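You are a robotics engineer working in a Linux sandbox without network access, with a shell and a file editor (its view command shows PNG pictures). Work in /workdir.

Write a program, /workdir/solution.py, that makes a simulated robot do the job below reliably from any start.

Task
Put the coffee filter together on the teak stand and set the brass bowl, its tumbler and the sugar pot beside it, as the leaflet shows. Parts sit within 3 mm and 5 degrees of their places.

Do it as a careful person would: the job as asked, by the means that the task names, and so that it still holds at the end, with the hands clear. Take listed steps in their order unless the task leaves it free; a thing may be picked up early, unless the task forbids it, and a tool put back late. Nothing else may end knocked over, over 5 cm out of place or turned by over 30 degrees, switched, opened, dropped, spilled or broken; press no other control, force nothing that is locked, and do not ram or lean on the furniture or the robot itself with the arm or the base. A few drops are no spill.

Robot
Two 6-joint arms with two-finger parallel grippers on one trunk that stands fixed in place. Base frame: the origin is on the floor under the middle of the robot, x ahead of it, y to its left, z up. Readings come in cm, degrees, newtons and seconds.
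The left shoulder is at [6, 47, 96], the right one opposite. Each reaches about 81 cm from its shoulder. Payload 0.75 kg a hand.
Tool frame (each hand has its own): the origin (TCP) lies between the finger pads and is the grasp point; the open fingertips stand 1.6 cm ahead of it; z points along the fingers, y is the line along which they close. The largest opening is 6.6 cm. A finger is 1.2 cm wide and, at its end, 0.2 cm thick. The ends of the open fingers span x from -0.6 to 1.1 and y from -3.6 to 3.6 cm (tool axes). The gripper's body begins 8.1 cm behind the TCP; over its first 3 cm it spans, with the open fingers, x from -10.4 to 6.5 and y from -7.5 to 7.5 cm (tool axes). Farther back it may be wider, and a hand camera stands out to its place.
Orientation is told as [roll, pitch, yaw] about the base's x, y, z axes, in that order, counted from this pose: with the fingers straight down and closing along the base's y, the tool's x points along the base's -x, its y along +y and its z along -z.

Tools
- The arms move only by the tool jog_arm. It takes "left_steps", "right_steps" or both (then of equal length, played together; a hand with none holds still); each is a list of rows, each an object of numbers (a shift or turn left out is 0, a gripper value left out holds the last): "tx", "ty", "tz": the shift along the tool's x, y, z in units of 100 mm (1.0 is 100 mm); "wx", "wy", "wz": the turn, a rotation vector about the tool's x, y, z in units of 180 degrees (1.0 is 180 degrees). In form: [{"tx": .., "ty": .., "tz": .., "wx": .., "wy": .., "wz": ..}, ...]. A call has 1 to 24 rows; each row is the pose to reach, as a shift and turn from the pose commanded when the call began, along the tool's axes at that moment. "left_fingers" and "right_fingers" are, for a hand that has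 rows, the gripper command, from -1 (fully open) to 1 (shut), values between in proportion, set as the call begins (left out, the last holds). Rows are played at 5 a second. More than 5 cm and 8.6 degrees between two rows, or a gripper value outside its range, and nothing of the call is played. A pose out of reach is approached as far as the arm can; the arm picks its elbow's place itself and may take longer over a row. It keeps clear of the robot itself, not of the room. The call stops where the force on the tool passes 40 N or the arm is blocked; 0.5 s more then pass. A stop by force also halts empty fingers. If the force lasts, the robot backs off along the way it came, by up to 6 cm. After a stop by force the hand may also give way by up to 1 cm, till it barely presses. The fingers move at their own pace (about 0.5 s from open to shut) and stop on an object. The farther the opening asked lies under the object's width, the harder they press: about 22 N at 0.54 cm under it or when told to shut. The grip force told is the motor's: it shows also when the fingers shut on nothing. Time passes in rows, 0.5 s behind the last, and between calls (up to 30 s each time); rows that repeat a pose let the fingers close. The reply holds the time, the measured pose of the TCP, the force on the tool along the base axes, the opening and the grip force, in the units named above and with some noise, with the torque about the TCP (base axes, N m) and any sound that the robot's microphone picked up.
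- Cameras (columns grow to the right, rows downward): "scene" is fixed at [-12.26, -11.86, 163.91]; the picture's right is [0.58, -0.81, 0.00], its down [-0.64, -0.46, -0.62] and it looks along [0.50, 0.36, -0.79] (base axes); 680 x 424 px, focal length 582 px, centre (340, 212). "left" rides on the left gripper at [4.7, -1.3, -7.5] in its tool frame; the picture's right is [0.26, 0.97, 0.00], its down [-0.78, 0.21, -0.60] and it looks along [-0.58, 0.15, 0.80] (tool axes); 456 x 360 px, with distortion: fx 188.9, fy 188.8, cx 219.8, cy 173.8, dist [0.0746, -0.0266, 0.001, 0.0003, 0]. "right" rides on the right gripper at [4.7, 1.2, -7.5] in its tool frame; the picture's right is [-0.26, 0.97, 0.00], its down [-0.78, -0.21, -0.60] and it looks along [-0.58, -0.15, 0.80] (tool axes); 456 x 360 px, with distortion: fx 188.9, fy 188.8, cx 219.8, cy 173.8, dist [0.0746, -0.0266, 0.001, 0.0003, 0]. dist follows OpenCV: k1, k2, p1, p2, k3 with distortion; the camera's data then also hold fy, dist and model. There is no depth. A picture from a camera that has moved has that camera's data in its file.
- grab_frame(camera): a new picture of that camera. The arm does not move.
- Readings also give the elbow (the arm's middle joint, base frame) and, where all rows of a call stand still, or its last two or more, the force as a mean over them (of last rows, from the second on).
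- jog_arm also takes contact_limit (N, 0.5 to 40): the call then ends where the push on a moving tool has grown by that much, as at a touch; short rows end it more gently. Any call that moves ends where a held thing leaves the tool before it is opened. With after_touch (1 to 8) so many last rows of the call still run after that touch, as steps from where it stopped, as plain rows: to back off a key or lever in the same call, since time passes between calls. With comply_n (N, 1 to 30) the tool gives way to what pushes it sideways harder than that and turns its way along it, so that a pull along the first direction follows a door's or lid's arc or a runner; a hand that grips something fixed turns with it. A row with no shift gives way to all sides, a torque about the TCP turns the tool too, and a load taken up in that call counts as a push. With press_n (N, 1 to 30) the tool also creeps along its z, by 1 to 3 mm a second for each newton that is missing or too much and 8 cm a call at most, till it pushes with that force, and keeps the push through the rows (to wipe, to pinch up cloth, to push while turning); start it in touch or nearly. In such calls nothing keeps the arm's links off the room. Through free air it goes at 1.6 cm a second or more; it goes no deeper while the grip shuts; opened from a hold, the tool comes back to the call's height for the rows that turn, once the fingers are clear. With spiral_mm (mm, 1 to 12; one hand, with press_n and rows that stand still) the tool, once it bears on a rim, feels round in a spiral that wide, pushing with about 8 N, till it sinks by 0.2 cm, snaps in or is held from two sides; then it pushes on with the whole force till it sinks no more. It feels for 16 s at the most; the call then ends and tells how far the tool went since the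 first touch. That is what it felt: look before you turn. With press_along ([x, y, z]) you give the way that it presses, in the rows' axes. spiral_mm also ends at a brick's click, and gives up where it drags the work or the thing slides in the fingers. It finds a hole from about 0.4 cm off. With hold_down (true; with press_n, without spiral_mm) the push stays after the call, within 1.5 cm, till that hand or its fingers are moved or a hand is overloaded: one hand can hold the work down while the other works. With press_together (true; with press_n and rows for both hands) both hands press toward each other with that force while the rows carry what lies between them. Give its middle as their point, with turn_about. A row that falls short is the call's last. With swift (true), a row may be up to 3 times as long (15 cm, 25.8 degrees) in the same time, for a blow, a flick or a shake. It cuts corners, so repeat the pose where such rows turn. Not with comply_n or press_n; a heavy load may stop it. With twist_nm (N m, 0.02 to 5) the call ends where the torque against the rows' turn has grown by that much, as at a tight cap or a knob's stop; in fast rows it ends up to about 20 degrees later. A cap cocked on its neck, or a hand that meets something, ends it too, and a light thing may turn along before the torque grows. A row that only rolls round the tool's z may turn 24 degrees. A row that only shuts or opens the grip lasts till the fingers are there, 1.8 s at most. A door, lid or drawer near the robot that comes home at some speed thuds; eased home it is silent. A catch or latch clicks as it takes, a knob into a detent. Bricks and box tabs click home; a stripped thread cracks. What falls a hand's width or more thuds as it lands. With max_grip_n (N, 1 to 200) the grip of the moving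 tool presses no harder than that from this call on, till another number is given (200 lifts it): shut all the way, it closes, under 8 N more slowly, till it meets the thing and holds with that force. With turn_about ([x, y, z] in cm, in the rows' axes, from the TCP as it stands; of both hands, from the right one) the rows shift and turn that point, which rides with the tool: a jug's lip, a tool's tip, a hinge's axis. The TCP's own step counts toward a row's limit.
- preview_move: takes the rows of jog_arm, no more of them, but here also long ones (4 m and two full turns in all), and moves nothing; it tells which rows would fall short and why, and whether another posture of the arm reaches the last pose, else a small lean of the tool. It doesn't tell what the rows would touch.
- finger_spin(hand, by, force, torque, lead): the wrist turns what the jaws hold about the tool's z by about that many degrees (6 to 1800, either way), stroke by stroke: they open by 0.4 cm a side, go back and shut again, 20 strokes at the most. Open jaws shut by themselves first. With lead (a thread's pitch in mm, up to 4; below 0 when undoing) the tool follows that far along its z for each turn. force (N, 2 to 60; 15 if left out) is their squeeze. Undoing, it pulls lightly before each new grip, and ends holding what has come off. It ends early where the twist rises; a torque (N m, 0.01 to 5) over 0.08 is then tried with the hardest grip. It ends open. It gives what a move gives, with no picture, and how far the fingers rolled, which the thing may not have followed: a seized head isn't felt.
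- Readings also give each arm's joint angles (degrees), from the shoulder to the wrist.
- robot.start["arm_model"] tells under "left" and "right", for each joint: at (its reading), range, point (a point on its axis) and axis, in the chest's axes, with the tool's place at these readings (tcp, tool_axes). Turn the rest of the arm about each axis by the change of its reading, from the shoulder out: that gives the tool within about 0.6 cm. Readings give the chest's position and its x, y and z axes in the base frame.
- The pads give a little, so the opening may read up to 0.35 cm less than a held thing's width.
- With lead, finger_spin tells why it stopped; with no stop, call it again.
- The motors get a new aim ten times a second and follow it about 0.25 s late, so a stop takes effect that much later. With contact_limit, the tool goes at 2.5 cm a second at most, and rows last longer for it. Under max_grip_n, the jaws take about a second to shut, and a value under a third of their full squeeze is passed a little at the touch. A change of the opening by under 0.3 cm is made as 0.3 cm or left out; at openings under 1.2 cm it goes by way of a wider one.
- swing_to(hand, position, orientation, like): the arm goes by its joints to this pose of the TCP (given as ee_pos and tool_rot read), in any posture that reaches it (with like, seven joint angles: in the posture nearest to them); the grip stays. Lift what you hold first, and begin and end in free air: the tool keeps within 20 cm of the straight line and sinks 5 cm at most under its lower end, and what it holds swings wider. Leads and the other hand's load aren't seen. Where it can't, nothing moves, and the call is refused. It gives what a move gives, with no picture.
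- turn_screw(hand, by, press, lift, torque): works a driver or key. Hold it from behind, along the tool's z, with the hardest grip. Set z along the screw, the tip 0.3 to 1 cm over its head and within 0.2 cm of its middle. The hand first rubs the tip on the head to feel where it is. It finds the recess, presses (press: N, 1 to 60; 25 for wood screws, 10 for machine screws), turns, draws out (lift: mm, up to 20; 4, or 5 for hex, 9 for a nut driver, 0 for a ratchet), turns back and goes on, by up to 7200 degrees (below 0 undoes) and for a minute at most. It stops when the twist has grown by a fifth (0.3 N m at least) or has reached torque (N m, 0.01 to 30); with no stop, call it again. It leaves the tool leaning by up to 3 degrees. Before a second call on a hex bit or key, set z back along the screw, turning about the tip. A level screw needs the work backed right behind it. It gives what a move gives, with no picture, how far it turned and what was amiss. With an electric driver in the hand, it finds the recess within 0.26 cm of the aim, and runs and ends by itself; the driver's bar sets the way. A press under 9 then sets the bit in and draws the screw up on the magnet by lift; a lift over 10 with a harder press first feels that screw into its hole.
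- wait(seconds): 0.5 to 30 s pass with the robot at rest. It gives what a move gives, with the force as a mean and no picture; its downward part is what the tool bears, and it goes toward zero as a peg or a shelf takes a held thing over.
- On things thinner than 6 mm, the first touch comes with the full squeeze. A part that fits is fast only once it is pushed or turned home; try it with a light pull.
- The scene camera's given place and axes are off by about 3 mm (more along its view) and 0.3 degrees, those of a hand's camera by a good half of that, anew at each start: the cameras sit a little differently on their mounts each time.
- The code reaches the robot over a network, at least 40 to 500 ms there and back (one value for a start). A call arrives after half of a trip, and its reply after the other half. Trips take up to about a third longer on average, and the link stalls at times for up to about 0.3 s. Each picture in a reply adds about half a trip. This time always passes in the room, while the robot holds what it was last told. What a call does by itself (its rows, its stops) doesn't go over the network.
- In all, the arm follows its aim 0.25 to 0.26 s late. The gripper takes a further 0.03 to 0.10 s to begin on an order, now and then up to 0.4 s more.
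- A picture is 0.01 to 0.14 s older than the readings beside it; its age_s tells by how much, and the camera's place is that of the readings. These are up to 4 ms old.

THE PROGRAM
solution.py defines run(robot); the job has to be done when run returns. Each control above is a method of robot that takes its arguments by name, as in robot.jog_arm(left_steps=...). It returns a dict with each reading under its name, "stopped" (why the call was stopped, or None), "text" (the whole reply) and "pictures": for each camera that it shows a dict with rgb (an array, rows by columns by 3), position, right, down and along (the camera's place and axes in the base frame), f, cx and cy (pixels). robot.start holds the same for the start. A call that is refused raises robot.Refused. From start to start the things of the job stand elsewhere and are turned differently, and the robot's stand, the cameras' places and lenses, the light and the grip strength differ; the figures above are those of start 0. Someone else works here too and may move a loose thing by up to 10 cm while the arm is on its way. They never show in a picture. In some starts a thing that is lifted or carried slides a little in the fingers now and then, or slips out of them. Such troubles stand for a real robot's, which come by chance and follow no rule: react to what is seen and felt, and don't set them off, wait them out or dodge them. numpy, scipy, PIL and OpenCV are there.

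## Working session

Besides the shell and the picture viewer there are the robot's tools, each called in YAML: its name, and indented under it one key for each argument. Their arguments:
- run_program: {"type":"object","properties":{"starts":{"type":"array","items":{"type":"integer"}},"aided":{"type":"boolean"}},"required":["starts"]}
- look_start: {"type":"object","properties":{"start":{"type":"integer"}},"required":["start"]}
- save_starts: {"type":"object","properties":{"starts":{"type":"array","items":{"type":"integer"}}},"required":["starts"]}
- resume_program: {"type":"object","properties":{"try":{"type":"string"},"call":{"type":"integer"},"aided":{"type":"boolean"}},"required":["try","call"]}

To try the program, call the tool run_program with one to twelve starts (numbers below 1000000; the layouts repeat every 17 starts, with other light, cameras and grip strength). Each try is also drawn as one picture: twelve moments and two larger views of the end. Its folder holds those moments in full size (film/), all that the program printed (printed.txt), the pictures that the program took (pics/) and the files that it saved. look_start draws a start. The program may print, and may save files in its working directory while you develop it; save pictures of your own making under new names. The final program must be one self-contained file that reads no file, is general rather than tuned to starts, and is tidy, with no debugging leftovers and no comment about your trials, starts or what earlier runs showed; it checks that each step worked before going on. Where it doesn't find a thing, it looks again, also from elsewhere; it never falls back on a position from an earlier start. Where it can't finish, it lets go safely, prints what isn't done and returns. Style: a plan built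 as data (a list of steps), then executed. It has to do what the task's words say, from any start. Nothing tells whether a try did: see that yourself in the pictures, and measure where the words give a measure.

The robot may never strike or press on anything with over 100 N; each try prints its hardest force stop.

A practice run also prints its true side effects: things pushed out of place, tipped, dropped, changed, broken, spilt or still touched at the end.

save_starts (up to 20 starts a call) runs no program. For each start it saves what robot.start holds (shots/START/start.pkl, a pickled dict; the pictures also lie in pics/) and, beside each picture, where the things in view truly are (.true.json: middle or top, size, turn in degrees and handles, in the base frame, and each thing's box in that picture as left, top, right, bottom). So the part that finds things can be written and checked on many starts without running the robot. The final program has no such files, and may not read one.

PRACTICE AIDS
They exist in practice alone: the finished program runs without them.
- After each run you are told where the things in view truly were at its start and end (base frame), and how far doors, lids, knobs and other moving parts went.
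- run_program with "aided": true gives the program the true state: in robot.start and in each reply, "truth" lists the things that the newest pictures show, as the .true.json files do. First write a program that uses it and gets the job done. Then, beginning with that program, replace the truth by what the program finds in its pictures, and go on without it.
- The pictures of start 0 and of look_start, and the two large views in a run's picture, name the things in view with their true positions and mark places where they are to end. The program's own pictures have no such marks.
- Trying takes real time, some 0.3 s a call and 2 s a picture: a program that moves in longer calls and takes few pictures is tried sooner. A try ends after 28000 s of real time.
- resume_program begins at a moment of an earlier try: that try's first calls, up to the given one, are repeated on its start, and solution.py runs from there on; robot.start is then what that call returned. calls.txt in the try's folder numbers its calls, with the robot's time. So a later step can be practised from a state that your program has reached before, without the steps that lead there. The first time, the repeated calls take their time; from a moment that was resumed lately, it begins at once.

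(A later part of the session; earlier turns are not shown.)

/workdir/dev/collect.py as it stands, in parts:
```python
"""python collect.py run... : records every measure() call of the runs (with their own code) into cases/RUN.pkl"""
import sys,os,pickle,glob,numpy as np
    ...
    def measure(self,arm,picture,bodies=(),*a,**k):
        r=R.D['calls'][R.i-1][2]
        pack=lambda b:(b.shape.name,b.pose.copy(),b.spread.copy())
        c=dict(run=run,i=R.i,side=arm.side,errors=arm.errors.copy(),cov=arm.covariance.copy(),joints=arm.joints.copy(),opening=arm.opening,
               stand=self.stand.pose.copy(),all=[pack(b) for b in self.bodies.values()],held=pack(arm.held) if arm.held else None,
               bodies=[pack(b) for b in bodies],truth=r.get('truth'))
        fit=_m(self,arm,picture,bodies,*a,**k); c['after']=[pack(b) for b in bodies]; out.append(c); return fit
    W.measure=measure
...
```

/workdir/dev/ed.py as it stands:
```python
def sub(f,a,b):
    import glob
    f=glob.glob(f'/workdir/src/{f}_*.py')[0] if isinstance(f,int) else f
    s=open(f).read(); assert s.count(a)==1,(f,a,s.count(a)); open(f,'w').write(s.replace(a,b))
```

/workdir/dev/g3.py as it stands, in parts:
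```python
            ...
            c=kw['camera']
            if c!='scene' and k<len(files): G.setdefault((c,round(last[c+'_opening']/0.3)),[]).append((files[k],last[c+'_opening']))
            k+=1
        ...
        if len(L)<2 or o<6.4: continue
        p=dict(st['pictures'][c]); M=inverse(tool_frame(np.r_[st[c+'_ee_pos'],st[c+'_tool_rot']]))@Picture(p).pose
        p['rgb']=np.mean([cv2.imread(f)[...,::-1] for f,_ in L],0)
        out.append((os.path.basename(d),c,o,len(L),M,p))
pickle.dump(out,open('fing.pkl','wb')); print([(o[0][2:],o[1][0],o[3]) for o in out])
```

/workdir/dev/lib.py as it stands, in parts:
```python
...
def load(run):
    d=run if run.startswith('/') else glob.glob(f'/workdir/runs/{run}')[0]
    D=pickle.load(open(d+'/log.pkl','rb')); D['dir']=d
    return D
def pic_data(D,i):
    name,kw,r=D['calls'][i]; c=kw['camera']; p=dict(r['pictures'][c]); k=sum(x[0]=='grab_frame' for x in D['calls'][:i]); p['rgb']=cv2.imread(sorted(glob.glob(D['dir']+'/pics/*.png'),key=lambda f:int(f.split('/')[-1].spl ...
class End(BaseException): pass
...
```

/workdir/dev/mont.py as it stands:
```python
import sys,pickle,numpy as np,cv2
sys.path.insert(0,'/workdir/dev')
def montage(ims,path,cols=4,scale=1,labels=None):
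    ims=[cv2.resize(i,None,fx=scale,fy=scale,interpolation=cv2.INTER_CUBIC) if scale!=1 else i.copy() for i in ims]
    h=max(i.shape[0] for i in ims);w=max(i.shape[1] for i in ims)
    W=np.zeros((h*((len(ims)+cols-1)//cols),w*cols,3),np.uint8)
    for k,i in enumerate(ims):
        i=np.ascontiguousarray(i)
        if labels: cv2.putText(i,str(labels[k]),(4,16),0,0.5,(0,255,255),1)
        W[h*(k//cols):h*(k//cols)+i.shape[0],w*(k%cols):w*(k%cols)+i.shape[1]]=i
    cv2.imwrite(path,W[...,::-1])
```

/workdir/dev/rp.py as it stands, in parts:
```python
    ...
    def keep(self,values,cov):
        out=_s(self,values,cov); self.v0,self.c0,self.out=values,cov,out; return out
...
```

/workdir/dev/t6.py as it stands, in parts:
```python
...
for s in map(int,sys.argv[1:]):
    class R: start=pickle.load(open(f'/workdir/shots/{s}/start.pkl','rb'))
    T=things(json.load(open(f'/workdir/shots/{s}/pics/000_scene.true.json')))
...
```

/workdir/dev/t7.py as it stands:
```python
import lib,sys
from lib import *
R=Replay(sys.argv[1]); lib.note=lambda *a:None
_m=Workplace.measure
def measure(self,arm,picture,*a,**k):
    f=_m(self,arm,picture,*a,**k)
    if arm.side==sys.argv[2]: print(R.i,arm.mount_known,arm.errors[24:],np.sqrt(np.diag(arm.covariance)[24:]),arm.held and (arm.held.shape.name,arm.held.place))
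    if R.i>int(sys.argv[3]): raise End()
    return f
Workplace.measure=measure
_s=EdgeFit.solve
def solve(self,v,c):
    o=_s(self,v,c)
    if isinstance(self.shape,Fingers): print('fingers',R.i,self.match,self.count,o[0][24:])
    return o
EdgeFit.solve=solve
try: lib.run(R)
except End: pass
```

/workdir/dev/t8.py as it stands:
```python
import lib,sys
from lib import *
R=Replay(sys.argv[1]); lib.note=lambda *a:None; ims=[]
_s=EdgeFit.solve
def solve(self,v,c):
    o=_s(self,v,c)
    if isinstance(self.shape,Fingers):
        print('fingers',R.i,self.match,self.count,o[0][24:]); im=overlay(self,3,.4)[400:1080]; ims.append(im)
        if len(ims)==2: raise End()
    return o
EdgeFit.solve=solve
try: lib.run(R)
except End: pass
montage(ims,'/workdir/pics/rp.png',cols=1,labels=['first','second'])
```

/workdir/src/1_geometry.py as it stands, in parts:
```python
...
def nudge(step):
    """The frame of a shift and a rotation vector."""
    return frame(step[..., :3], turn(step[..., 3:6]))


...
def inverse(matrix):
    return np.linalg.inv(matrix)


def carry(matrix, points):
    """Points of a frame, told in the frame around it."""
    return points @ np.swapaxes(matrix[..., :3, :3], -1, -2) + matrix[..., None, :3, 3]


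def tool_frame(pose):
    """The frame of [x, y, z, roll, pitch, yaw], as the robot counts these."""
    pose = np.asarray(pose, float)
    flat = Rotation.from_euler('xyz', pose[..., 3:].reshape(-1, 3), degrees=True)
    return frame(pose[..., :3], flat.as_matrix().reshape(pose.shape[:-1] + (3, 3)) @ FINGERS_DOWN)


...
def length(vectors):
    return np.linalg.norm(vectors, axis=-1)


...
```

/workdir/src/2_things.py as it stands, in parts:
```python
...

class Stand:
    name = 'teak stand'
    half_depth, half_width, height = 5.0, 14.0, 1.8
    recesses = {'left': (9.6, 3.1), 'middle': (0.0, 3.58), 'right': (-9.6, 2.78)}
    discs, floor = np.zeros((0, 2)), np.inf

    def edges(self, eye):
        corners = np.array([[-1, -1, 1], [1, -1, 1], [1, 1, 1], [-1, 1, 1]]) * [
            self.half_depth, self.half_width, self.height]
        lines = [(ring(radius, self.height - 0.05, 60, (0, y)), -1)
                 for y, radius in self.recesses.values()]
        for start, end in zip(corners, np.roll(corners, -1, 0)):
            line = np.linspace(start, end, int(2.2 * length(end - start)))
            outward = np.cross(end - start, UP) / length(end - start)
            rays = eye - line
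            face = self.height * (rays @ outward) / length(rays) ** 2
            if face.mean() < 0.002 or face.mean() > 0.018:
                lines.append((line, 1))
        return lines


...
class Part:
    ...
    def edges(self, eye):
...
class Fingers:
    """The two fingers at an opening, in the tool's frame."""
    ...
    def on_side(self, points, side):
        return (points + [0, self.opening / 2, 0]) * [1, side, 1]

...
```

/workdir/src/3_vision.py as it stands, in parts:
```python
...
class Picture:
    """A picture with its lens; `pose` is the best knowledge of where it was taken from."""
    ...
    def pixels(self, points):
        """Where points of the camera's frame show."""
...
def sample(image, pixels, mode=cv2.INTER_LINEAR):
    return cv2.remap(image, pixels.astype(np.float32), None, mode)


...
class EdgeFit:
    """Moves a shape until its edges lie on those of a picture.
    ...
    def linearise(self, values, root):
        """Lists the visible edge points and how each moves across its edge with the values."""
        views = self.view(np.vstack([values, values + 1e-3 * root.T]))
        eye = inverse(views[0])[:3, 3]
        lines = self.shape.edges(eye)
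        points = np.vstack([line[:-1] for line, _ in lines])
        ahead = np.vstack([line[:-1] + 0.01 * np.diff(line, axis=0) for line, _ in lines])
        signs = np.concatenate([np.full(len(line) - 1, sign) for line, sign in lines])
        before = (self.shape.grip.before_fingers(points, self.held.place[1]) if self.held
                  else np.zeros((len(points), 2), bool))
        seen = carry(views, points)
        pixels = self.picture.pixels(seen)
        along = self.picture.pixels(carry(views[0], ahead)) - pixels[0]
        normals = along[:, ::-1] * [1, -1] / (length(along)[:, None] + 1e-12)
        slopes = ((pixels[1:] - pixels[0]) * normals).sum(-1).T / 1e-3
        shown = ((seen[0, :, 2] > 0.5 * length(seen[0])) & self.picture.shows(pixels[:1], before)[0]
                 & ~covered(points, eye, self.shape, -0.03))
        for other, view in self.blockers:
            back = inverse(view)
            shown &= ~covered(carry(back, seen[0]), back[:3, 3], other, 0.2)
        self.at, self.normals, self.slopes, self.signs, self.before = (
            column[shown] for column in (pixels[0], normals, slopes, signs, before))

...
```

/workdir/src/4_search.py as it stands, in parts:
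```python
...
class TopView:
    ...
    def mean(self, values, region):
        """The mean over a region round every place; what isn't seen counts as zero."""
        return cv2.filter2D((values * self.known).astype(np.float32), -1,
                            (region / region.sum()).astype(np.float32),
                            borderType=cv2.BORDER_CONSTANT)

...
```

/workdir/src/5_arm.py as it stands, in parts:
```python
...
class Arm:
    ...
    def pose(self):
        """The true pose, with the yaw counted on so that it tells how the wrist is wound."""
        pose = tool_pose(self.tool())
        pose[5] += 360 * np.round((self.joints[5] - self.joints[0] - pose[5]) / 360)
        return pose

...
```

View /workdir/pics/rp.png

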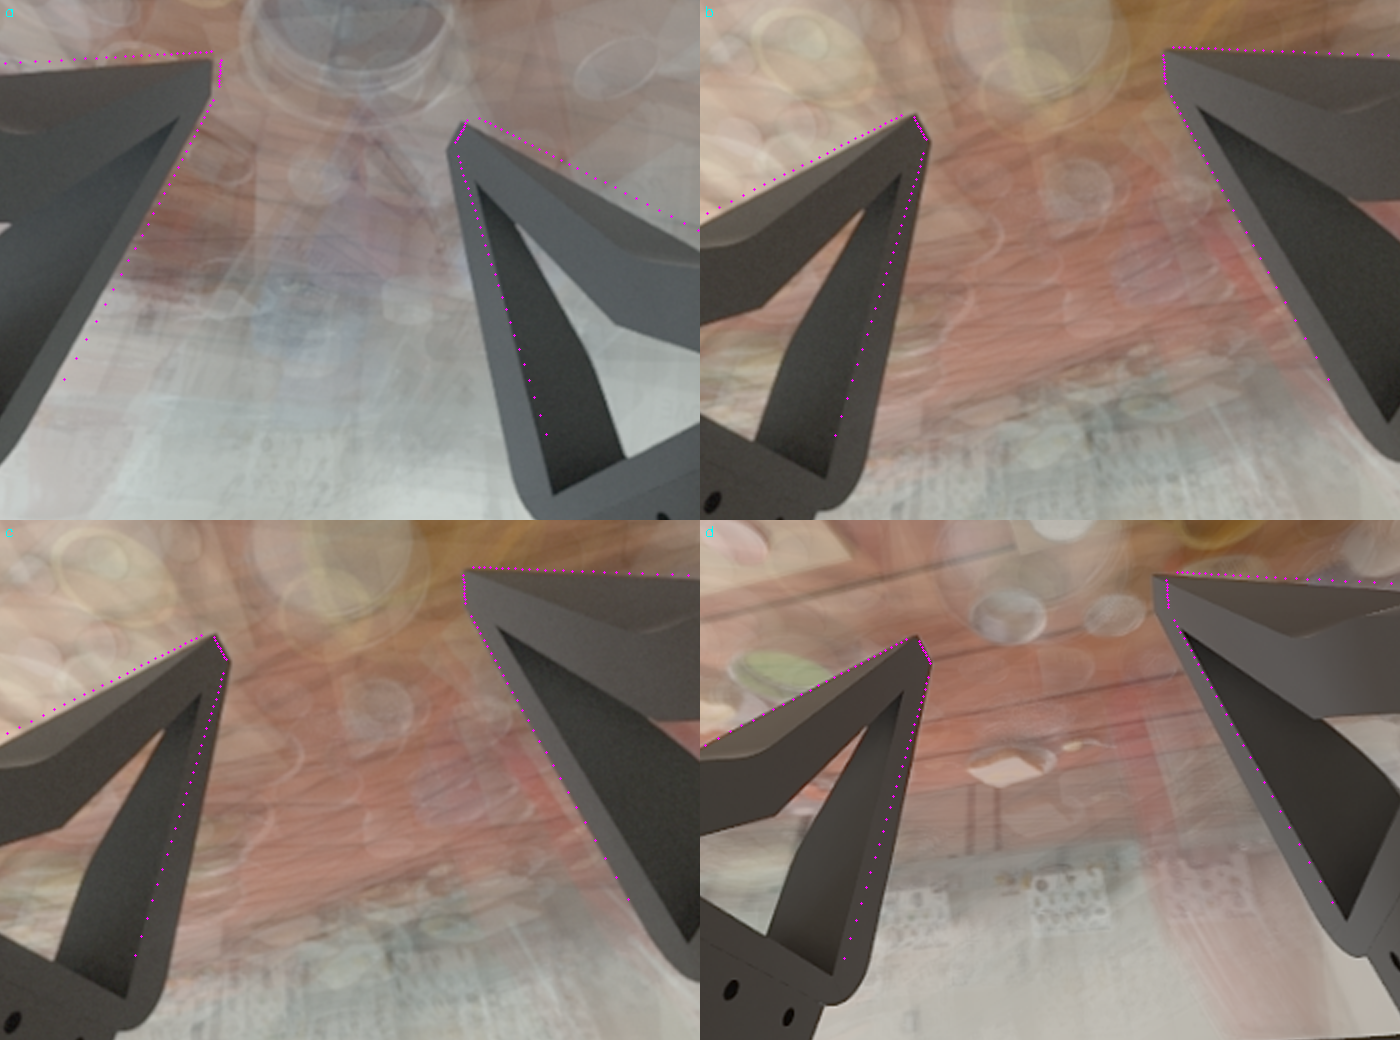

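```bash
cd /workdir/dev; export OMP_NUM_THREADS=1 OPENBLAS_NUM_THREADS=1; cat > g4.py <<'E'
from lib import *
from scipy.optimize import least_squares
F={}
for s in range(17):
    st=pickle.load(open(f'/workdir/shots/{s}/start.pkl','rb'))
    for c in ('left','right'):
        p=st['pictures'][c]; M=inverse(tool_frame(np.r_[st[c+'_ee_pos'],st[c+'_tool_rot']]))@Picture(p).pose
        F[s,c]=(1,st[c+'_opening'],M,p)
for r,c,o,n,M,p in pickle.load(open('fing.pkl','rb')):
    k=(int(r.split('start')[1]),c)
    if n>F.get(k,(0,))[0]: F[k]=(n,o,M,p)
g0=np.array([1.85,2.2,.8,.15, .02,.8,-.2, -.2,.03,-1.1,-.1])
def outline(g): return np.array([[[g[0],g[1],-3.4],[g[2],g[3],1.6]],[[g[5],g[4],1.6],[g[6],g[4],1.6]],[[g[7],g[8],1.6],[g[9],g[10],-5.4]]])
def lines(g,o,M,P,x):
    Fingers.outline=outline(g); return [(P.pixels(carry(inverse(M@nudge(x)),l)),s) for l,s in Fingers(o).edges(None)]
obs=[]
for k,(n,o,M,p) in F.items():
    P=Picture(p); t=P.tone[...,1]; L=[]
    dark=np.percentile(t[250:,:60],70); t=np.clip(t,dark+.3,dark+3).astype(np.float32)
    for j,(u,s) in enumerate(lines(g0,o,M,P,np.zeros(6))):
        d=np.gradient(u,axis=0); nrm=s*d[:,::-1]*[1,-1]/length(d)[:,None]
        offs=np.arange(-32,32.01,.25); w=np.linspace(0,1,len(u))
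        prof=sample(t,u[:,None]+(offs[:,None]+.75)*nrm[:,None])-sample(t,u[:,None]+(offs[:,None]-.75)*nrm[:,None])
        prof=-prof
        A,B=np.meshgrid(np.arange(-28,28,.5),np.arange(-28,28,.5)); 
        cols=((A[...,None]*(1-w)+B[...,None]*w+32)*4).round().astype(int)
        sc=prof[np.arange(len(u)),cols].mean(-1)
        if j%3==1: sc[np.abs(A-B)>2]=-9; sc[np.abs(A)>14]=-9
        b=np.unravel_index(sc.argmax(),sc.shape); c=cols[b]
        full=P.tone[...,1]; prof2=-(sample(full,u[:,None]+(offs[:,None]+.75)*nrm[:,None],cv2.INTER_CUBIC)-sample(full,u[:,None]+(offs[:,None]-.75)*nrm[:,None],cv2.INTER_CUBIC))
        pk=np.array([ci-6+prof2[i,ci-6:ci+7].argmax() for i,ci in enumerate(c)]); good=prof2[np.arange(len(u)),pk]>.8
        L.append((u+offs[pk][:,None]*nrm,good,sc.max()))
    obs.append((k,o,M,P,L))
sig=np.array([.17,.17,.25,.2,.2,.2])
def res1(g,x,o,M,P,L):
    out=[]
    for (u,s),(q,good,_) in zip(lines(g,o,M,P,x),L):
        j=length(q[:,None]-u[None]).argmin(1); d=np.gradient(u,axis=0)[j]; nrm=d[:,::-1]*[1,-1]/length(d)[:,None]
        out.append(((q-u[j])*nrm).sum(1)*good)
    return np.concatenate(out)
g=g0.copy(); X=np.zeros((len(obs),6))
for it in range(14):
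    H=np.eye(len(g))/.5**2; b=(g0-g)/.5**2; keep=[]; rm=[]
    H[5,5]+=1e4;H[6,6]+=1e4
    for i,(k,o,M,P,L) in enumerate(obs):
        r=res1(g,X[i],o,M,P,L); c=max(8/1.5**it,.7); w=1/(1+(r/c)**2)**2/2**2
        Jx=np.array([(res1(g,X[i]+1e-4*e,o,M,P,L)-r)/1e-4 for e in np.eye(6)]).T; Jg=np.array([(res1(g+1e-4*e,X[i],o,M,P,L)-r)/1e-4 for e in np.eye(len(g))]).T
        Hx=Jx.T@(w[:,None]*Jx)+np.diag(1/sig**2); Hxg=Jx.T@(w[:,None]*Jg); bx=-Jx.T@(w*r)-X[i]/sig**2
        H+=Jg.T@(w[:,None]*Jg)-Hxg.T@np.linalg.solve(Hx,Hxg); b+=-Jg.T@(w*r)-Hxg.T@np.linalg.solve(Hx,bx); keep.append((Hx,Hxg,bx)); rm.append(np.median(np.abs(r[r!=0])))
    dg=np.linalg.solve(H,b); g+=dg
    for i,(Hx,Hxg,bx) in enumerate(keep): X[i]+=np.linalg.solve(Hx,bx-Hxg@dg)
print(outline(g).round(3).tolist(),np.array(rm))
for c in ('left','right'):
    S=X[[o[0][1]==c for o in obs]]; print(c,S.mean(0),S.std(0))
print({o[0]:X[i] for i,o in enumerate(obs) if o[0][0] in (11,6)})
pickle.dump({o[0]:X[i] for i,o in enumerate(obs)},open('mounts.pkl','wb'))
E
python g4.py
```

```text
[[[2.42, 2.237, -3.4], [0.93, 0.106, 1.6]], [[0.8, -0.35, 1.6], [-0.2, -0.35, 1.6]], [[-0.552, -0.396, 1.6], [-1.392, -0.157, -5.4]]] [  nan  5.25  6.33  4.84  7.18  3.38 15.53  7.23 31.52 34.63  3.96 15.57  2.64 20.59 14.86 29.25 30.89  5.5   3.46  1.24  3.95  5.   10.66 19.28  2.26  8.76  8.4   6.57  2.78  3.4   2.05 11.1   3.06
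 22.09  3.6  20.6 ]
left [ 0.  0. -0. -0.  0. -0.] [0.05 0.05 0.06 0.01 0.01 0.01]
right [-0.01 -0.    0.01  0.   -0.    0.  ] [0.1  0.07 0.06 0.01 0.02 0.01]
{(6, 'left'): array([-0.  ,  0.06,  0.04, -0.01,  0.  , -0.01]), (6, 'right'): array([-0.,  0.,  0., -0., -0.,  0.]), (11, 'left'): array([-0.,  0.,  0., -0.,  0., -0.]), (11, 'right'): array([ 0.,  0.,  0., -0., -0.,  0.])}
numpy/_core/fromnumeric.py:3860: RuntimeWarning: Mean of empty slice.
  return _methods._mean(a, axis=axis, dtype=dtype,
numpy/_core/_methods.py:144: RuntimeWarning: invalid value encountered in scalar divide
  ret = ret.dtype.type(ret / rcount)
```

```bash
cd /workdir/dev; export OMP_NUM_THREADS=1 OPENBLAS_NUM_THREADS=1; sed -i 's/        prof=-prof//; s/prof2=-(/prof2=(/' g4.py; python g4.py
```

```text
[[[1.903, 2.225, -3.4], [0.845, 0.263, 1.6]], [[0.8, 0.024, 1.6], [-0.2, 0.024, 1.6]], [[-0.103, 0.012, 1.6], [-2.555, 0.664, -5.4]]] [0.16 0.27 0.19 0.27 0.25 0.21 0.21 0.27 0.14 0.37 0.18 0.47 0.11 2.   0.16 0.16 0.17 0.21 0.2  0.41 0.16 0.19 0.15 0.16 0.18 0.37 0.19 0.13 0.21 0.17 0.15 0.27 0.15 0.23 0.15 0.19]
left [ 0.07  0.03 -0.02 -0.    0.02  0.  ] [0.12 0.13 0.21 0.04 0.03 0.06]
right [-0.02 -0.02  0.04  0.   -0.    0.03] [0.14 0.13 0.22 0.03 0.04 0.06]
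{(6, 'left'): array([ 0.08, -0.  ,  0.16,  0.01,  0.02, -0.02]), (6, 'right'): array([ 0.32,  0.06, -0.03, -0.02,  0.07, -0.03]), (11, 'left'): array([-0.23,  0.23, -0.39, -0.06, -0.05, -0.06]), (11, 'right'): array([-0.04, -0.03,  0.  ,  0.  , -0.01, -0.  ])}
```

```bash
cd /workdir/dev; export OMP_NUM_THREADS=1 OPENBLAS_NUM_THREADS=1; python - <<'E'
from ed import sub
sub(2,"""    outline = np.array([[[1.85, 2.2, -3.4], [0.8, 0.15, 1.6]],
                        [[0.8, 0.02, 1.6], [-0.2, 0.02, 1.6]],
                        [[-0.2, 0.03, 1.6], [-1.1, 0.12, -5.4]]])
    blade = np.array([[x, y, z] for x, z, thick in ((0.8, 1.6, 0.2), (-0.2, 1.6, 0.2),
                                                    (2.15, -5, 2.9), (-1.25, -5.8, 2.9))
                      for y in (0, thick)])
""","""    outline = np.array([[[1.9, 2.225, -3.4], [0.845, 0.263, 1.6]],
                        [[0.8, 0.024, 1.6], [-0.2, 0.024, 1.6]],
                        [[-0.103, 0.012, 1.6], [-2.555, 0.664, -5.4]]])
    blade = np.array([[0.82, 0, 1.6], [0.85, 0.26, 1.6], [-0.15, 0, 1.6], [-0.15, 0.26, 1.6],
                      [2.2, 0.6, -5], [2.25, 2.85, -5], [-2.7, 0.7, -5.8], [-2.7, 2.9, -5.8]])
""")
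E
python t7.py 014_start11 right 262 | cut -c1-170 | sed -n '1,4p;$p'; python t8.py 014_start6;  python t8.py 014_start7; python rp.py 014_start11 251 258 | tail -1
```

```text
fingers 8 0.7132808 120 [-0.16 -0.11  0.09  0.07  0.45 -0.77]
8 True [-0.16 -0.11  0.09  0.07  0.45 -0.78] [0.03 0.02 0.02 0.13 0.15 0.06] None
10 True [-0.16 -0.11  0.09  0.06  0.44 -0.77] [0.03 0.02 0.02 0.13 0.15 0.06] None
fingers 15 0.66970897 120 [-0.24  0.24 -0.42 -0.09 -0.05 -0.12]
fingers 15 0.66970897 120 [-0.24  0.24 -0.42 -0.09 -0.05 -0.12]
fingers 8 0.7271073 120 [ 0.38  0.06  0.03  0.09  0.12 -0.07]
fingers 15 0.68421644 120 [ 0.07 -0.    0.16  0.    0.06 -0.02]
fingers 8 0.7291669 120 [ 0.14  0.15 -0.2  -0.01  0.16 -0.13]
fingers 15 0.7162938 120 [ 0.08  0.04 -0.13  0.17  0.09 -0.15]
diverged at 78: grab_frame vs jog_arm
```

View /workdir/pics/rp.png

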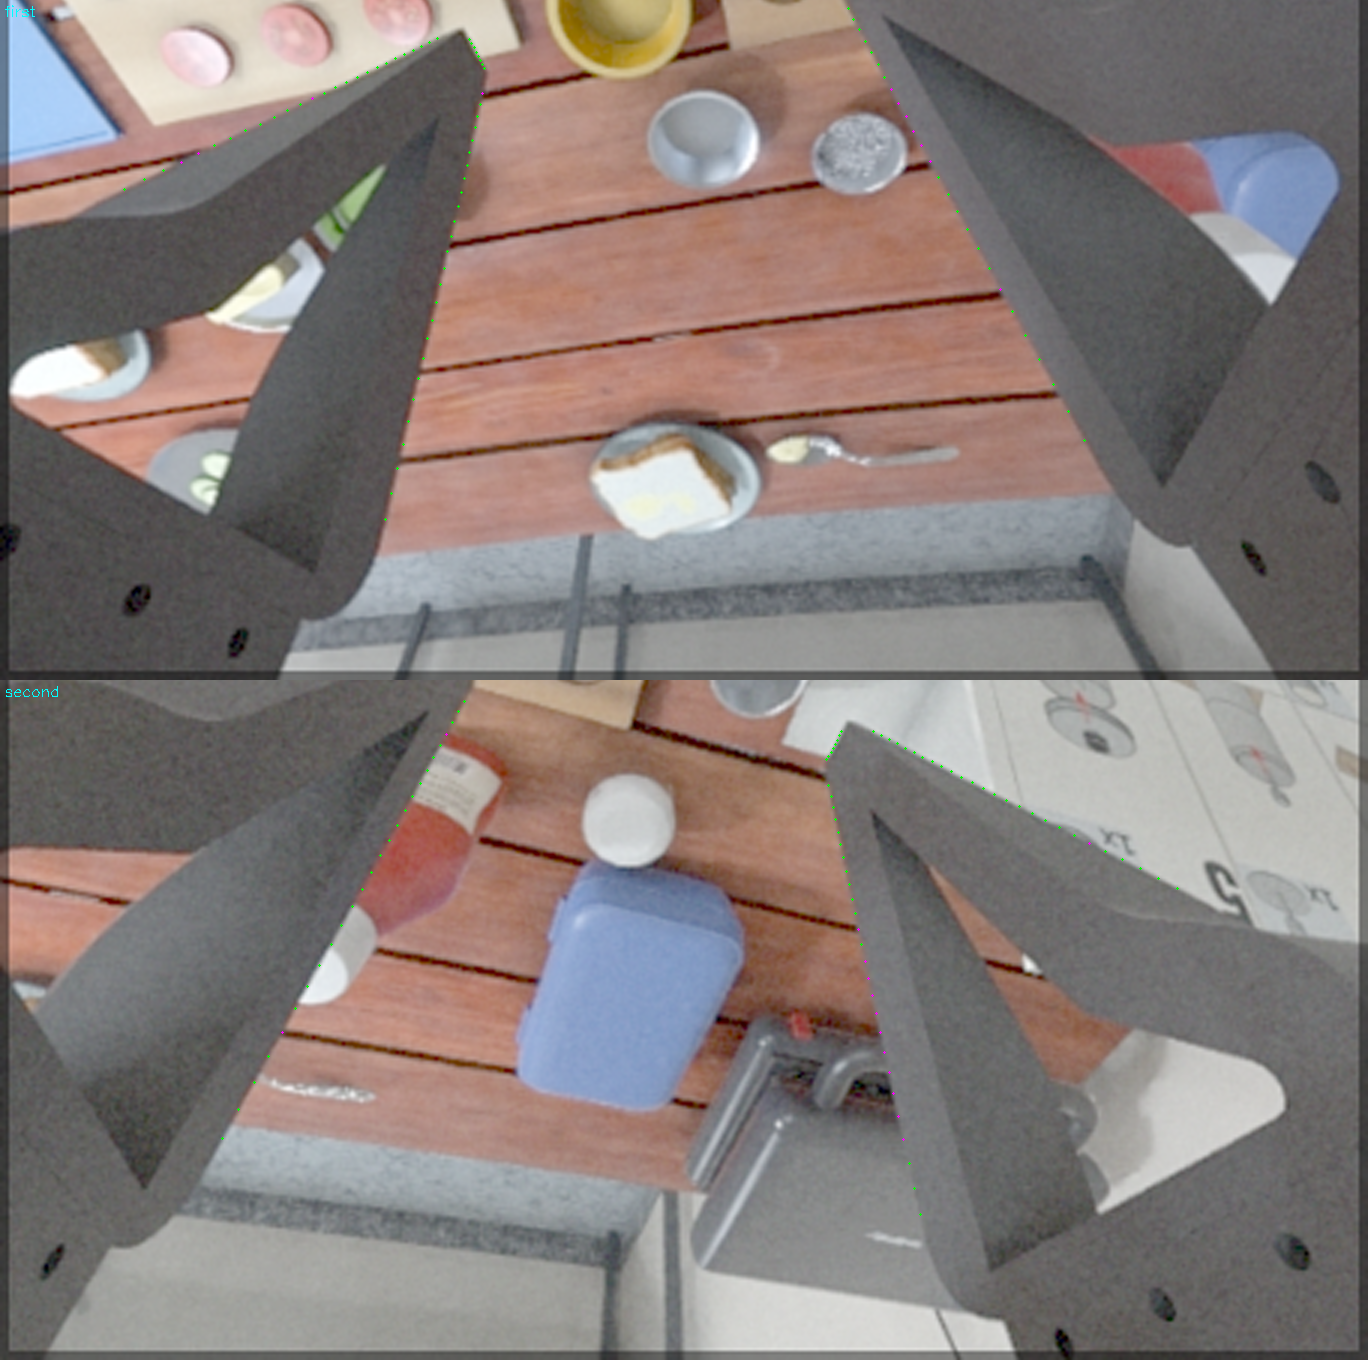

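```bash
cd /workdir/dev; export OMP_NUM_THREADS=1 OPENBLAS_NUM_THREADS=1; cat > g5.py <<'E'
from lib import *
sig=np.array([.17,.17,.35,.2,.2,.2])
def fit(p,M,o,k,clip):
    P=Picture(p)
    if clip:
        dark=np.percentile(P.tone[250:,:,1],clip); P.tone=np.maximum(P.tone,dark).astype(np.float32)
    f=EdgeFit(P,Fingers(o),lambda X:inverse(M@nudge(X))); x,c=f.solve(np.zeros(6),np.diag(sig*k)**2); return f.match,x
for r,c,o,n,M,p in pickle.load(open('fing.pkl','rb')):
    if r=='014_start11' and c=='right':
        for k in (1,[2,2,2,1,1,1],[3,3,3,1,1,1]):
            for clip in (0,50): print(k,clip,*fit(p,M,o,np.array(k),clip))
        print(M,o,p['f'],p['cx'],p['cy'],p['dist'])
E
python g5.py
```

```text
1 0 0.8019603 [ 0.15  0.09 -0.69  0.02  0.06  0.04]
1 50 0.44551086 [ 0.16  0.17 -0.89 -0.04  0.04  0.13]
[2, 2, 2, 1, 1, 1] 0 0.8019895 [ 0.15  0.09 -0.69  0.03  0.05  0.04]
[2, 2, 2, 1, 1, 1] 50 0.44577387 [ 0.17  0.18 -0.91 -0.04  0.01  0.13]
[3, 3, 3, 1, 1, 1] 0 0.80184764 [ 0.15  0.09 -0.7   0.03  0.04  0.04]
[3, 3, 3, 1, 1, 1] 50 0.4451554 [ 0.17  0.18 -0.91 -0.04  0.02  0.15]
[[-0.26 -0.78 -0.58  4.75]
 [ 0.97 -0.21 -0.15  1.2 ]
 [-0.   -0.6   0.8  -7.52]
 [ 0.    0.    0.    1.  ]] 6.585806451612903 188.9 219.8 173.8 [ 0.07 -0.03  0.    0.    0.  ]
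```

```bash
cd /workdir/dev; export OMP_NUM_THREADS=1 OPENBLAS_NUM_THREADS=1; python - <<'E'
from ed import sub
sub(3,"            if self.count < 30 or self.match > 0.7:\n","            if self.count < 30:\n")
E
cat > g6.py <<'E'
from lib import *
sig=np.array([.17,.17,.35,.2,.2,.2])
def fit(p,M,o):
    f=EdgeFit(Picture(p),Fingers(o),lambda X:inverse(M@nudge(X))); x,c=f.solve(np.zeros(6),np.diag(sig)**2); return f.match,x
for r,c,o,n,M,p in pickle.load(open('fing.pkl','rb')):
    D=load(r); m,x=fit(p,M,o); rows=[]
    idx=[i for i,k in enumerate(D['calls']) if k[0]=='grab_frame' and k[1]['camera']==c][:2]
    for q in [D['start']['pictures'][c]]+[pic_data(D,i) for i in idx]:
        m1,x1=fit(q,M,o); E=inverse(M@nudge(x))@M@nudge(x1); tcp=np.r_[inverse(M)[:3,3],1]
        rows+=[m1,length((E@tcp-tcp)[:3])]
    print(r,c[0],n,'%.2f'%m,x[:3],np.array(rows))
E
python g6.py
```

```text
008_start1 l 2 0.77 [-0.08 -0.04  0.06] [0.7  0.   0.71 0.   0.6  0.  ]
008_start1 r 2 0.76 [-0.05 -0.15 -0.28] [0.67 0.   0.77 0.   0.72 0.  ]
008_start11 l 2 0.76 [-0.23  0.24 -0.42] [0.66 0.01 0.69 0.   0.6  0.01]
008_start11 r 2 0.75 [ 0.14  0.08 -0.69] [0.64 0.72 0.69 0.85 0.76 0.84]
008_start16 l 2 0.75 [ 0.14 -0.14 -0.16] [0.76 0.   0.69 0.   0.56 0.01]
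008_start16 r 2 0.71 [-0.11  0.19 -0.08] [0.71 0.   0.72 0.   0.65 0.01]
008_start23 l 2 0.75 [0.11 0.04 0.01] [0.69 0.01 0.7  0.   0.55 0.01]
008_start23 r 2 0.78 [-0.01  0.14 -0.17] [0.79 0.01 0.76 0.01 0.69 0.  ]
008_start3 l 2 0.73 [ 0.02  0.19 -0.1 ] [0.74 0.   0.74 0.01 0.54 0.01]
008_start3 r 2 0.74 [ 0.11 -0.02  0.08] [0.69 0.88 0.72 0.01 0.68 0.01]
008_start5 l 2 0.76 [0.1  0.1  0.07] [0.78 0.01 0.7  0.   0.6  0.  ]
008_start5 r 2 0.72 [-0.01 -0.11 -0.21] [0.71 0.01 0.71 0.02 0.67 0.01]
009_start4 r 2 0.76 [-0.09 -0.03 -0.27] [0.72 0.02 0.75 0.01 0.68 0.02]
009_start4 l 10 0.81 [ 0.26 -0.17 -0.12] [0.72 0.01 0.6  0.01 0.58 0.01]
010_start4 r 11 0.78 [-0.09 -0.04 -0.25] [0.71 0.03 0.75 0.02 0.67 0.01]
010_start4 l 14 0.80 [ 0.26 -0.17 -0.13] [0.72 0.   0.59 0.01 0.56 0.01]
011_start0 r 2 0.76 [ 0.06  0.16 -0.19] [0.7  0.87 0.7  0.01 0.76 0.  ]
011_start0 l 23 0.79 [-0.16  0.07 -0.05] [0.74 0.01 0.7  0.01 0.54 0.02]
011_start11 r 4 0.83 [ 0.14  0.09 -0.7 ] [0.64 0.72 0.7  0.85 0.74 0.  ]
011_start11 l 14 0.79 [-0.23  0.24 -0.42] [0.67 0.01 0.67 0.01 0.62 0.01]
011_start6 r 2 0.75 [0.38 0.06 0.03] [0.66 0.02 0.74 0.   0.68 0.  ]
011_start6 l 10 0.83 [ 0.07 -0.    0.17] [0.7  0.   0.68 0.   0.59 0.01]
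011_start8 l 24 0.83 [ 0.22 -0.14 -0.58] [0.68 0.01 0.69 0.   0.68 0.  ]
011_start8 r 2 0.81 [-0.19 -0.1  -0.22] [0.8  0.01 0.79 0.   0.77 0.  ]
012_start7 r 2 0.74 [ 0.14  0.15 -0.2 ] [0.73 0.01 0.73 0.   0.67 0.01]
012_start7 l 3 0.81 [ 0.09  0.04 -0.13] [0.78 0.01 0.71 0.   0.56 0.02]
013_start4 r 2 0.75 [-0.09 -0.03 -0.27] [0.72 0.02 0.74 0.01 0.67 0.02]
013_start4 l 4 0.81 [ 0.26 -0.17 -0.12] [0.72 0.01 0.61 0.01 0.6  0.01]
014_start11 r 31 0.80 [ 0.15  0.09 -0.69] [0.64 0.74 0.68 0.02 0.76 0.86]
014_start11 l 17 0.80 [-0.23  0.24 -0.42] [0.66 0.01 0.67 0.   0.62 0.01]
014_start6 r 29 0.82 [0.38 0.06 0.04] [0.67 0.05 0.72 0.03 0.67 0.04]
014_start6 l 22 0.83 [ 0.07 -0.    0.17] [0.7  0.   0.68 0.   0.59 0.01]
014_start7 r 31 0.80 [ 0.14  0.14 -0.18] [0.73 0.04 0.73 0.04 0.67 0.02]
014_start7 l 26 0.82 [ 0.08  0.04 -0.13] [0.78 0.01 0.72 0.   0.57 0.02]
```

```bash
cd /workdir/dev; export OMP_NUM_THREADS=1 OPENBLAS_NUM_THREADS=1; cat > g7.py <<'E'
from lib import *
from scipy.optimize import least_squares
sig=np.array([.17,.17,.35,.2,.2,.2]); obs=[]
def line(g,side,o): return Fingers(o).on_side(np.linspace([g[0],g[1],-0.8],[g[2],g[3],-5.0],20),side)
back=Fingers.outline[2]; at=lambda z: back[0]+(back[1]-back[0])*(z-1.6)/-7
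g0=np.r_[at(-.8)[:2],at(-5)[:2]]
for r,c,o,n,M,p in pickle.load(open('fing.pkl','rb')):
    if n<9: continue
    P=Picture(p); f=EdgeFit(P,Fingers(o),lambda X:inverse(M@nudge(X))); x,_=f.solve(np.zeros(6),np.diag(sig)**2); V=inverse(M@nudge(x))
    for side in (-1,1):
        u=P.pixels(carry(V,line(g0,side,o))); d=np.gradient(u,axis=0); nrm=-side*d[:,::-1]*[1,-1]/length(d)[:,None]
        offs=np.arange(-25,-4,.25); t=P.tone[...,1]
        prof=sample(t,u[:,None]+(offs[:,None]+.75)*nrm[:,None],cv2.INTER_CUBIC)-sample(t,u[:,None]+(offs[:,None]-.75)*nrm[:,None],cv2.INTER_CUBIC)
        k=prof.argmax(1); obs.append((P,V,side,o,u+offs[k][:,None]*nrm,nrm,prof.max(1)))
def res(g):
    out=[]
    for P,V,side,o,q,nrm,s in obs:
        u=P.pixels(carry(V,line(g,side,o))); j=length(q[:,None]-u[None]).argmin(1); d=np.gradient(u,axis=0)[j]; n=d[:,::-1]*[1,-1]/length(d)[:,None]; out.append(((q-u[j])*n).sum(1))
    return np.concatenate(out)
g=g0+[.5,0,.5,0]
for c in (4,2,1,.5): g=least_squares(res,g,loss='cauchy',f_scale=c).x
print(g0,g.round(3).tolist(),np.median(np.abs(res(g)))); print(np.median(np.abs(res(g).reshape(-1,20)),0)); print(np.array([np.median(o[-1]) for o in obs]))
E
python g7.py
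```

```text
[-0.94  0.24 -2.41  0.63] [0.027, 0.254, -1.445, 0.645] 0.15066164930842432
[0.14 0.12 0.13 0.16 0.17 0.15 0.27 0.11 0.18 0.18 0.1  0.08 0.19 0.15 0.16 0.16 0.18 0.17 0.11 0.18]
[0.6  1.43 0.3  1.2  0.66 1.45 0.73 0.91 0.76 1.47 0.59 1.49 1.07 1.38 0.25 1.93 0.82 1.55 0.28 1.05 0.54 1.42 0.26 0.89 0.47 1.14]
```

```bash
cd /workdir/dev; export OMP_NUM_THREADS=1 OPENBLAS_NUM_THREADS=1; python - <<'E'
from ed import sub
sub(2,"""                        [[-0.103, 0.012, 1.6], [-2.555, 0.664, -5.4]]])
""","""                        [[-0.103, 0.012, 1.6], [-2.555, 0.664, -5.4]],
                        [[0.027, 0.254, -0.8], [-1.445, 0.645, -5.0]]])
""")
sub(2,"zip(self.outline, (30, 12, 30))","zip(self.outline, (30, 16, 30, 20))")
E
python g6.py | awk '{print}' | grep -E "008|011"
```

```text
008_start1 l 2 0.75 [-0.09 -0.04  0.07] [0.7  0.   0.69 0.   0.62 0.  ]
008_start1 r 2 0.75 [-0.06 -0.15 -0.27] [0.64 0.01 0.76 0.   0.72 0.  ]
008_start11 l 2 0.76 [-0.24  0.24 -0.42] [0.67 0.01 0.7  0.   0.62 0.01]
008_start11 r 2 0.73 [ 0.14  0.09 -0.69] [0.66 0.01 0.67 0.   0.7  0.01]
008_start16 l 2 0.74 [ 0.14 -0.14 -0.14] [0.75 0.01 0.7  0.   0.58 0.  ]
008_start16 r 2 0.69 [-0.12  0.19 -0.08] [0.66 0.01 0.69 0.   0.64 0.01]
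008_start23 l 2 0.74 [0.11 0.03 0.02] [0.71 0.01 0.69 0.   0.57 0.  ]
008_start23 r 2 0.72 [-0.02  0.14 -0.16] [0.76 0.01 0.71 0.   0.66 0.  ]
008_start3 l 2 0.72 [ 0.02  0.19 -0.1 ] [0.73 0.   0.71 0.   0.56 0.01]
008_start3 r 2 0.74 [ 0.09 -0.02  0.08] [0.61 0.01 0.72 0.01 0.68 0.01]
008_start5 l 2 0.74 [0.09 0.1  0.07] [0.76 0.   0.67 0.   0.62 0.  ]
008_start5 r 2 0.71 [-0.02 -0.11 -0.21] [0.67 0.02 0.71 0.02 0.68 0.01]
011_start0 r 2 0.74 [ 0.05  0.16 -0.19] [0.61 0.01 0.71 0.   0.73 0.  ]
011_start0 l 23 0.78 [-0.17  0.07 -0.05] [0.72 0.01 0.63 0.01 0.57 0.02]
011_start11 r 4 0.79 [ 0.13  0.09 -0.69] [0.66 0.   0.68 0.   0.73 0.  ]
011_start11 l 14 0.78 [-0.24  0.24 -0.42] [0.67 0.02 0.69 0.01 0.63 0.02]
011_start6 r 2 0.70 [0.37 0.06 0.04] [0.63 0.02 0.68 0.   0.65 0.  ]
011_start6 l 10 0.81 [ 0.07 -0.01  0.17] [0.71 0.   0.66 0.   0.6  0.  ]
011_start8 l 24 0.82 [ 0.22 -0.14 -0.58] [0.69 0.01 0.71 0.01 0.69 0.01]
011_start8 r 2 0.80 [-0.2  -0.1  -0.22] [0.77 0.01 0.79 0.   0.77 0.  ]
```

```bash
cd /workdir/dev; export OMP_NUM_THREADS=1 OPENBLAS_NUM_THREADS=1; python - <<'E'
from ed import sub
sub('collect.py',"""        pack=lambda b:(b.shape.name,b.pose.copy(),b.spread.copy())
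""","""        pack=lambda b:(b.shape.name,b.pose.copy(),np.array(b.spread,float))
        parts=bodies; bodies=([arm.held] if arm.held else [])+[self.bodies[p] for p in parts]
""")
sub('collect.py',"fit=_m(self,arm,picture,bodies,*a,**k)","fit=_m(self,arm,picture,parts,*a,**k)")
sub(2,"""            if face.mean() < 0.002 or face.mean() > 0.018:
                lines.append((line, 1))
""","""            lines.append((line if face.max() < LO else line[face > HI], 1))
""")
sub(2,"class Stand:","import os; LO,HI=eval(os.environ.get('LH','.002,.018'))\nclass Stand:")
sub(3,"np.full(len(line) - 1, sign)","np.full(len(line[1:]), sign)")
E
python collect.py 014_start6 & python collect.py 014_start7; wait; ls cases
for lh in .002,.018 .005,.012 1,0; do echo LH $lh; LH=$lh python bench.py '*' '01[0-4]*' | cut -c1-120 | awk '{n+=$3; print}' | grep -E "held|placed"; done
```

```text
014_start6 87
014_start7 93
010_start4.pkl
011_start0.pkl
011_start11.pkl
011_start6.pkl
011_start8.pkl
014_start6.pkl
014_start7.pkl
LH .002,.018
lower pot held   22 mean [ 0.11  0.01 -0.02] sd [0.07 0.04 0.04] max 0.38 tilt 0.4 match 0.68 0.57
lower pot placed 6 mean [ 0.05 -0.05 -0.01] sd [0.04 0.02 0.01] max 0.15 tilt 0.4 match 0.77 0.67
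upper pot held   26 mean [ 0.16 -0.06 -0.06] sd [0.06 0.04 0.07] max 0.31 tilt 0.5 match 0.73 0.61
upper pot placed 5 mean [ 0.12 -0.09 -0.08] sd [0.04 0.02 0.03] max 0.20 tilt 0.5 match 0.79 0.76
plunger   held   18 mean [ 0.09 -0.05  0.01] sd [0.05 0.04 0.08] max 0.25 tilt 0.9 match 0.74 0.63
plunger   placed 6 mean [-0.11 -0.08  0.26] sd [0.05 0.08 0.1 ] max 0.37 tilt 1.6 match 0.62 0.59
lid       held   19 mean [ 0.12 -0.05 -0.07] sd [0.06 0.03 0.04] max 0.26 tilt 0.3 match 0.76 0.66
lid       placed 5 mean [ 0.12 -0.05 -0.05] sd [0.04 0.02 0.07] max 0.21 tilt 0.5 match 0.73 0.71
rass bowl held   17 mean [0.02 0.1  0.  ] sd [0.06 0.05 0.11] max 0.33 tilt 0.5 match 0.68 0.56
rass bowl placed 3 mean [ 0.1   0.1  -0.09] sd [0.03 0.03 0.03] max 0.19 tilt 0.3 match 0.65 0.62
s tumbler held   13 mean [ 0.06  0.08 -0.02] sd [0.05 0.05 0.06] max 0.22 tilt 0.5 match 0.70 0.60
s tumbler placed 3 mean [ 0.09  0.02 -0.02] sd [0.04 0.07 0.01] max 0.22 tilt 0.3 match 0.73 0.65
sugar pot held   11 mean [ 0.06  0.08 -0.01] sd [0.04 0.04 0.05] max 0.22 tilt 0.4 match 0.66 0.54
sugar pot placed 3 mean [ 0.14  0.04 -0.06] sd [0.06 0.05 0.04] max 0.19 tilt 0.9 match 0.70 0.66
LH .005,.012
lower pot held   22 mean [ 0.11  0.01 -0.02] sd [0.07 0.04 0.04] max 0.38 tilt 0.4 match 0.68 0.57
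lower pot placed 6 mean [ 0.05 -0.05 -0.01] sd [0.04 0.02 0.01] max 0.15 tilt 0.4 match 0.77 0.67
upper pot held   26 mean [ 0.16 -0.06 -0.06] sd [0.06 0.04 0.07] max 0.31 tilt 0.5 match 0.73 0.61
upper pot placed 5 mean [ 0.12 -0.09 -0.08] sd [0.04 0.02 0.04] max 0.20 tilt 0.5 match 0.79 0.76
plunger   held   18 mean [ 0.08 -0.05  0.02] sd [0.05 0.04 0.08] max 0.24 tilt 0.9 match 0.74 0.63
plunger   placed 6 mean [-0.1  -0.08  0.27] sd [0.05 0.08 0.1 ] max 0.37 tilt 1.6 match 0.62 0.59
lid       held   19 mean [ 0.12 -0.05 -0.07] sd [0.06 0.04 0.04] max 0.26 tilt 0.3 match 0.76 0.66
lid       placed 6 mean [ 0.13 -0.05 -0.03] sd [0.04 0.02 0.06] max 0.21 tilt 0.5 match 0.73 0.71
rass bowl held   17 mean [ 0.02  0.11 -0.  ] sd [0.06 0.05 0.1 ] max 0.33 tilt 0.5 match 0.68 0.56
rass bowl placed 3 mean [ 0.1   0.1  -0.09] sd [0.03 0.03 0.02] max 0.19 tilt 0.3 match 0.65 0.62
s tumbler held   13 mean [ 0.06  0.08 -0.02] sd [0.05 0.05 0.06] max 0.22 tilt 0.5 match 0.70 0.60
s tumbler placed 3 mean [ 0.09  0.02 -0.02] sd [0.04 0.07 0.01] max 0.22 tilt 0.3 match 0.73 0.65
sugar pot held   11 mean [0.06 0.08 0.04] sd [0.04 0.04 0.06] max 0.22 tilt 0.4 match 0.66 0.54
sugar pot placed 3 mean [ 0.14  0.04 -0.06] sd [0.06 0.05 0.04] max 0.19 tilt 0.9 match 0.70 0.66
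LH 1,0
lower pot held   22 mean [ 0.11  0.01 -0.02] sd [0.07 0.04 0.04] max 0.38 tilt 0.4 match 0.68 0.57
lower pot placed 6 mean [ 0.05 -0.05 -0.01] sd [0.04 0.02 0.01] max 0.15 tilt 0.4 match 0.77 0.67
upper pot held   26 mean [ 0.16 -0.06 -0.06] sd [0.06 0.04 0.07] max 0.31 tilt 0.5 match 0.73 0.61
upper pot placed 5 mean [ 0.12 -0.09 -0.08] sd [0.04 0.02 0.04] max 0.20 tilt 0.5 match 0.79 0.76
plunger   held   18 mean [ 0.08 -0.05  0.02] sd [0.05 0.04 0.09] max 0.24 tilt 0.9 match 0.74 0.63
plunger   placed 6 mean [-0.1  -0.08  0.27] sd [0.05 0.08 0.1 ] max 0.37 tilt 1.6 match 0.62 0.59
lid       held   19 mean [ 0.12 -0.05 -0.07] sd [0.06 0.04 0.05] max 0.26 tilt 0.3 match 0.76 0.66
lid       placed 6 mean [ 0.13 -0.05 -0.03] sd [0.04 0.02 0.06] max 0.20 tilt 0.5 match 0.73 0.71
rass bowl held   29 mean [0.01 0.07 0.1 ] sd [0.05 0.05 0.1 ] max 0.33 tilt 0.5 match 0.67 0.56
rass bowl placed 3 mean [ 0.09  0.1  -0.09] sd [0.04 0.02 0.03] max 0.19 tilt 0.3 match 0.65 0.62
s tumbler held   13 mean [ 0.03  0.08 -0.02] sd [0.05 0.05 0.07] max 0.22 tilt 0.5 match 0.70 0.60
s tumbler placed 3 mean [0.05 0.03 0.01] sd [0.06 0.06 0.03] max 0.22 tilt 0.3 match 0.73 0.65
sugar pot held   11 mean [0.06 0.08 0.02] sd [0.05 0.04 0.07] max 0.22 tilt 0.4 match 0.66 0.54
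sugar pot placed 3 mean [ 0.11  0.04 -0.01] sd [0.07 0.06 0.06] max 0.23 tilt 0.9 match 0.69 0.65
```

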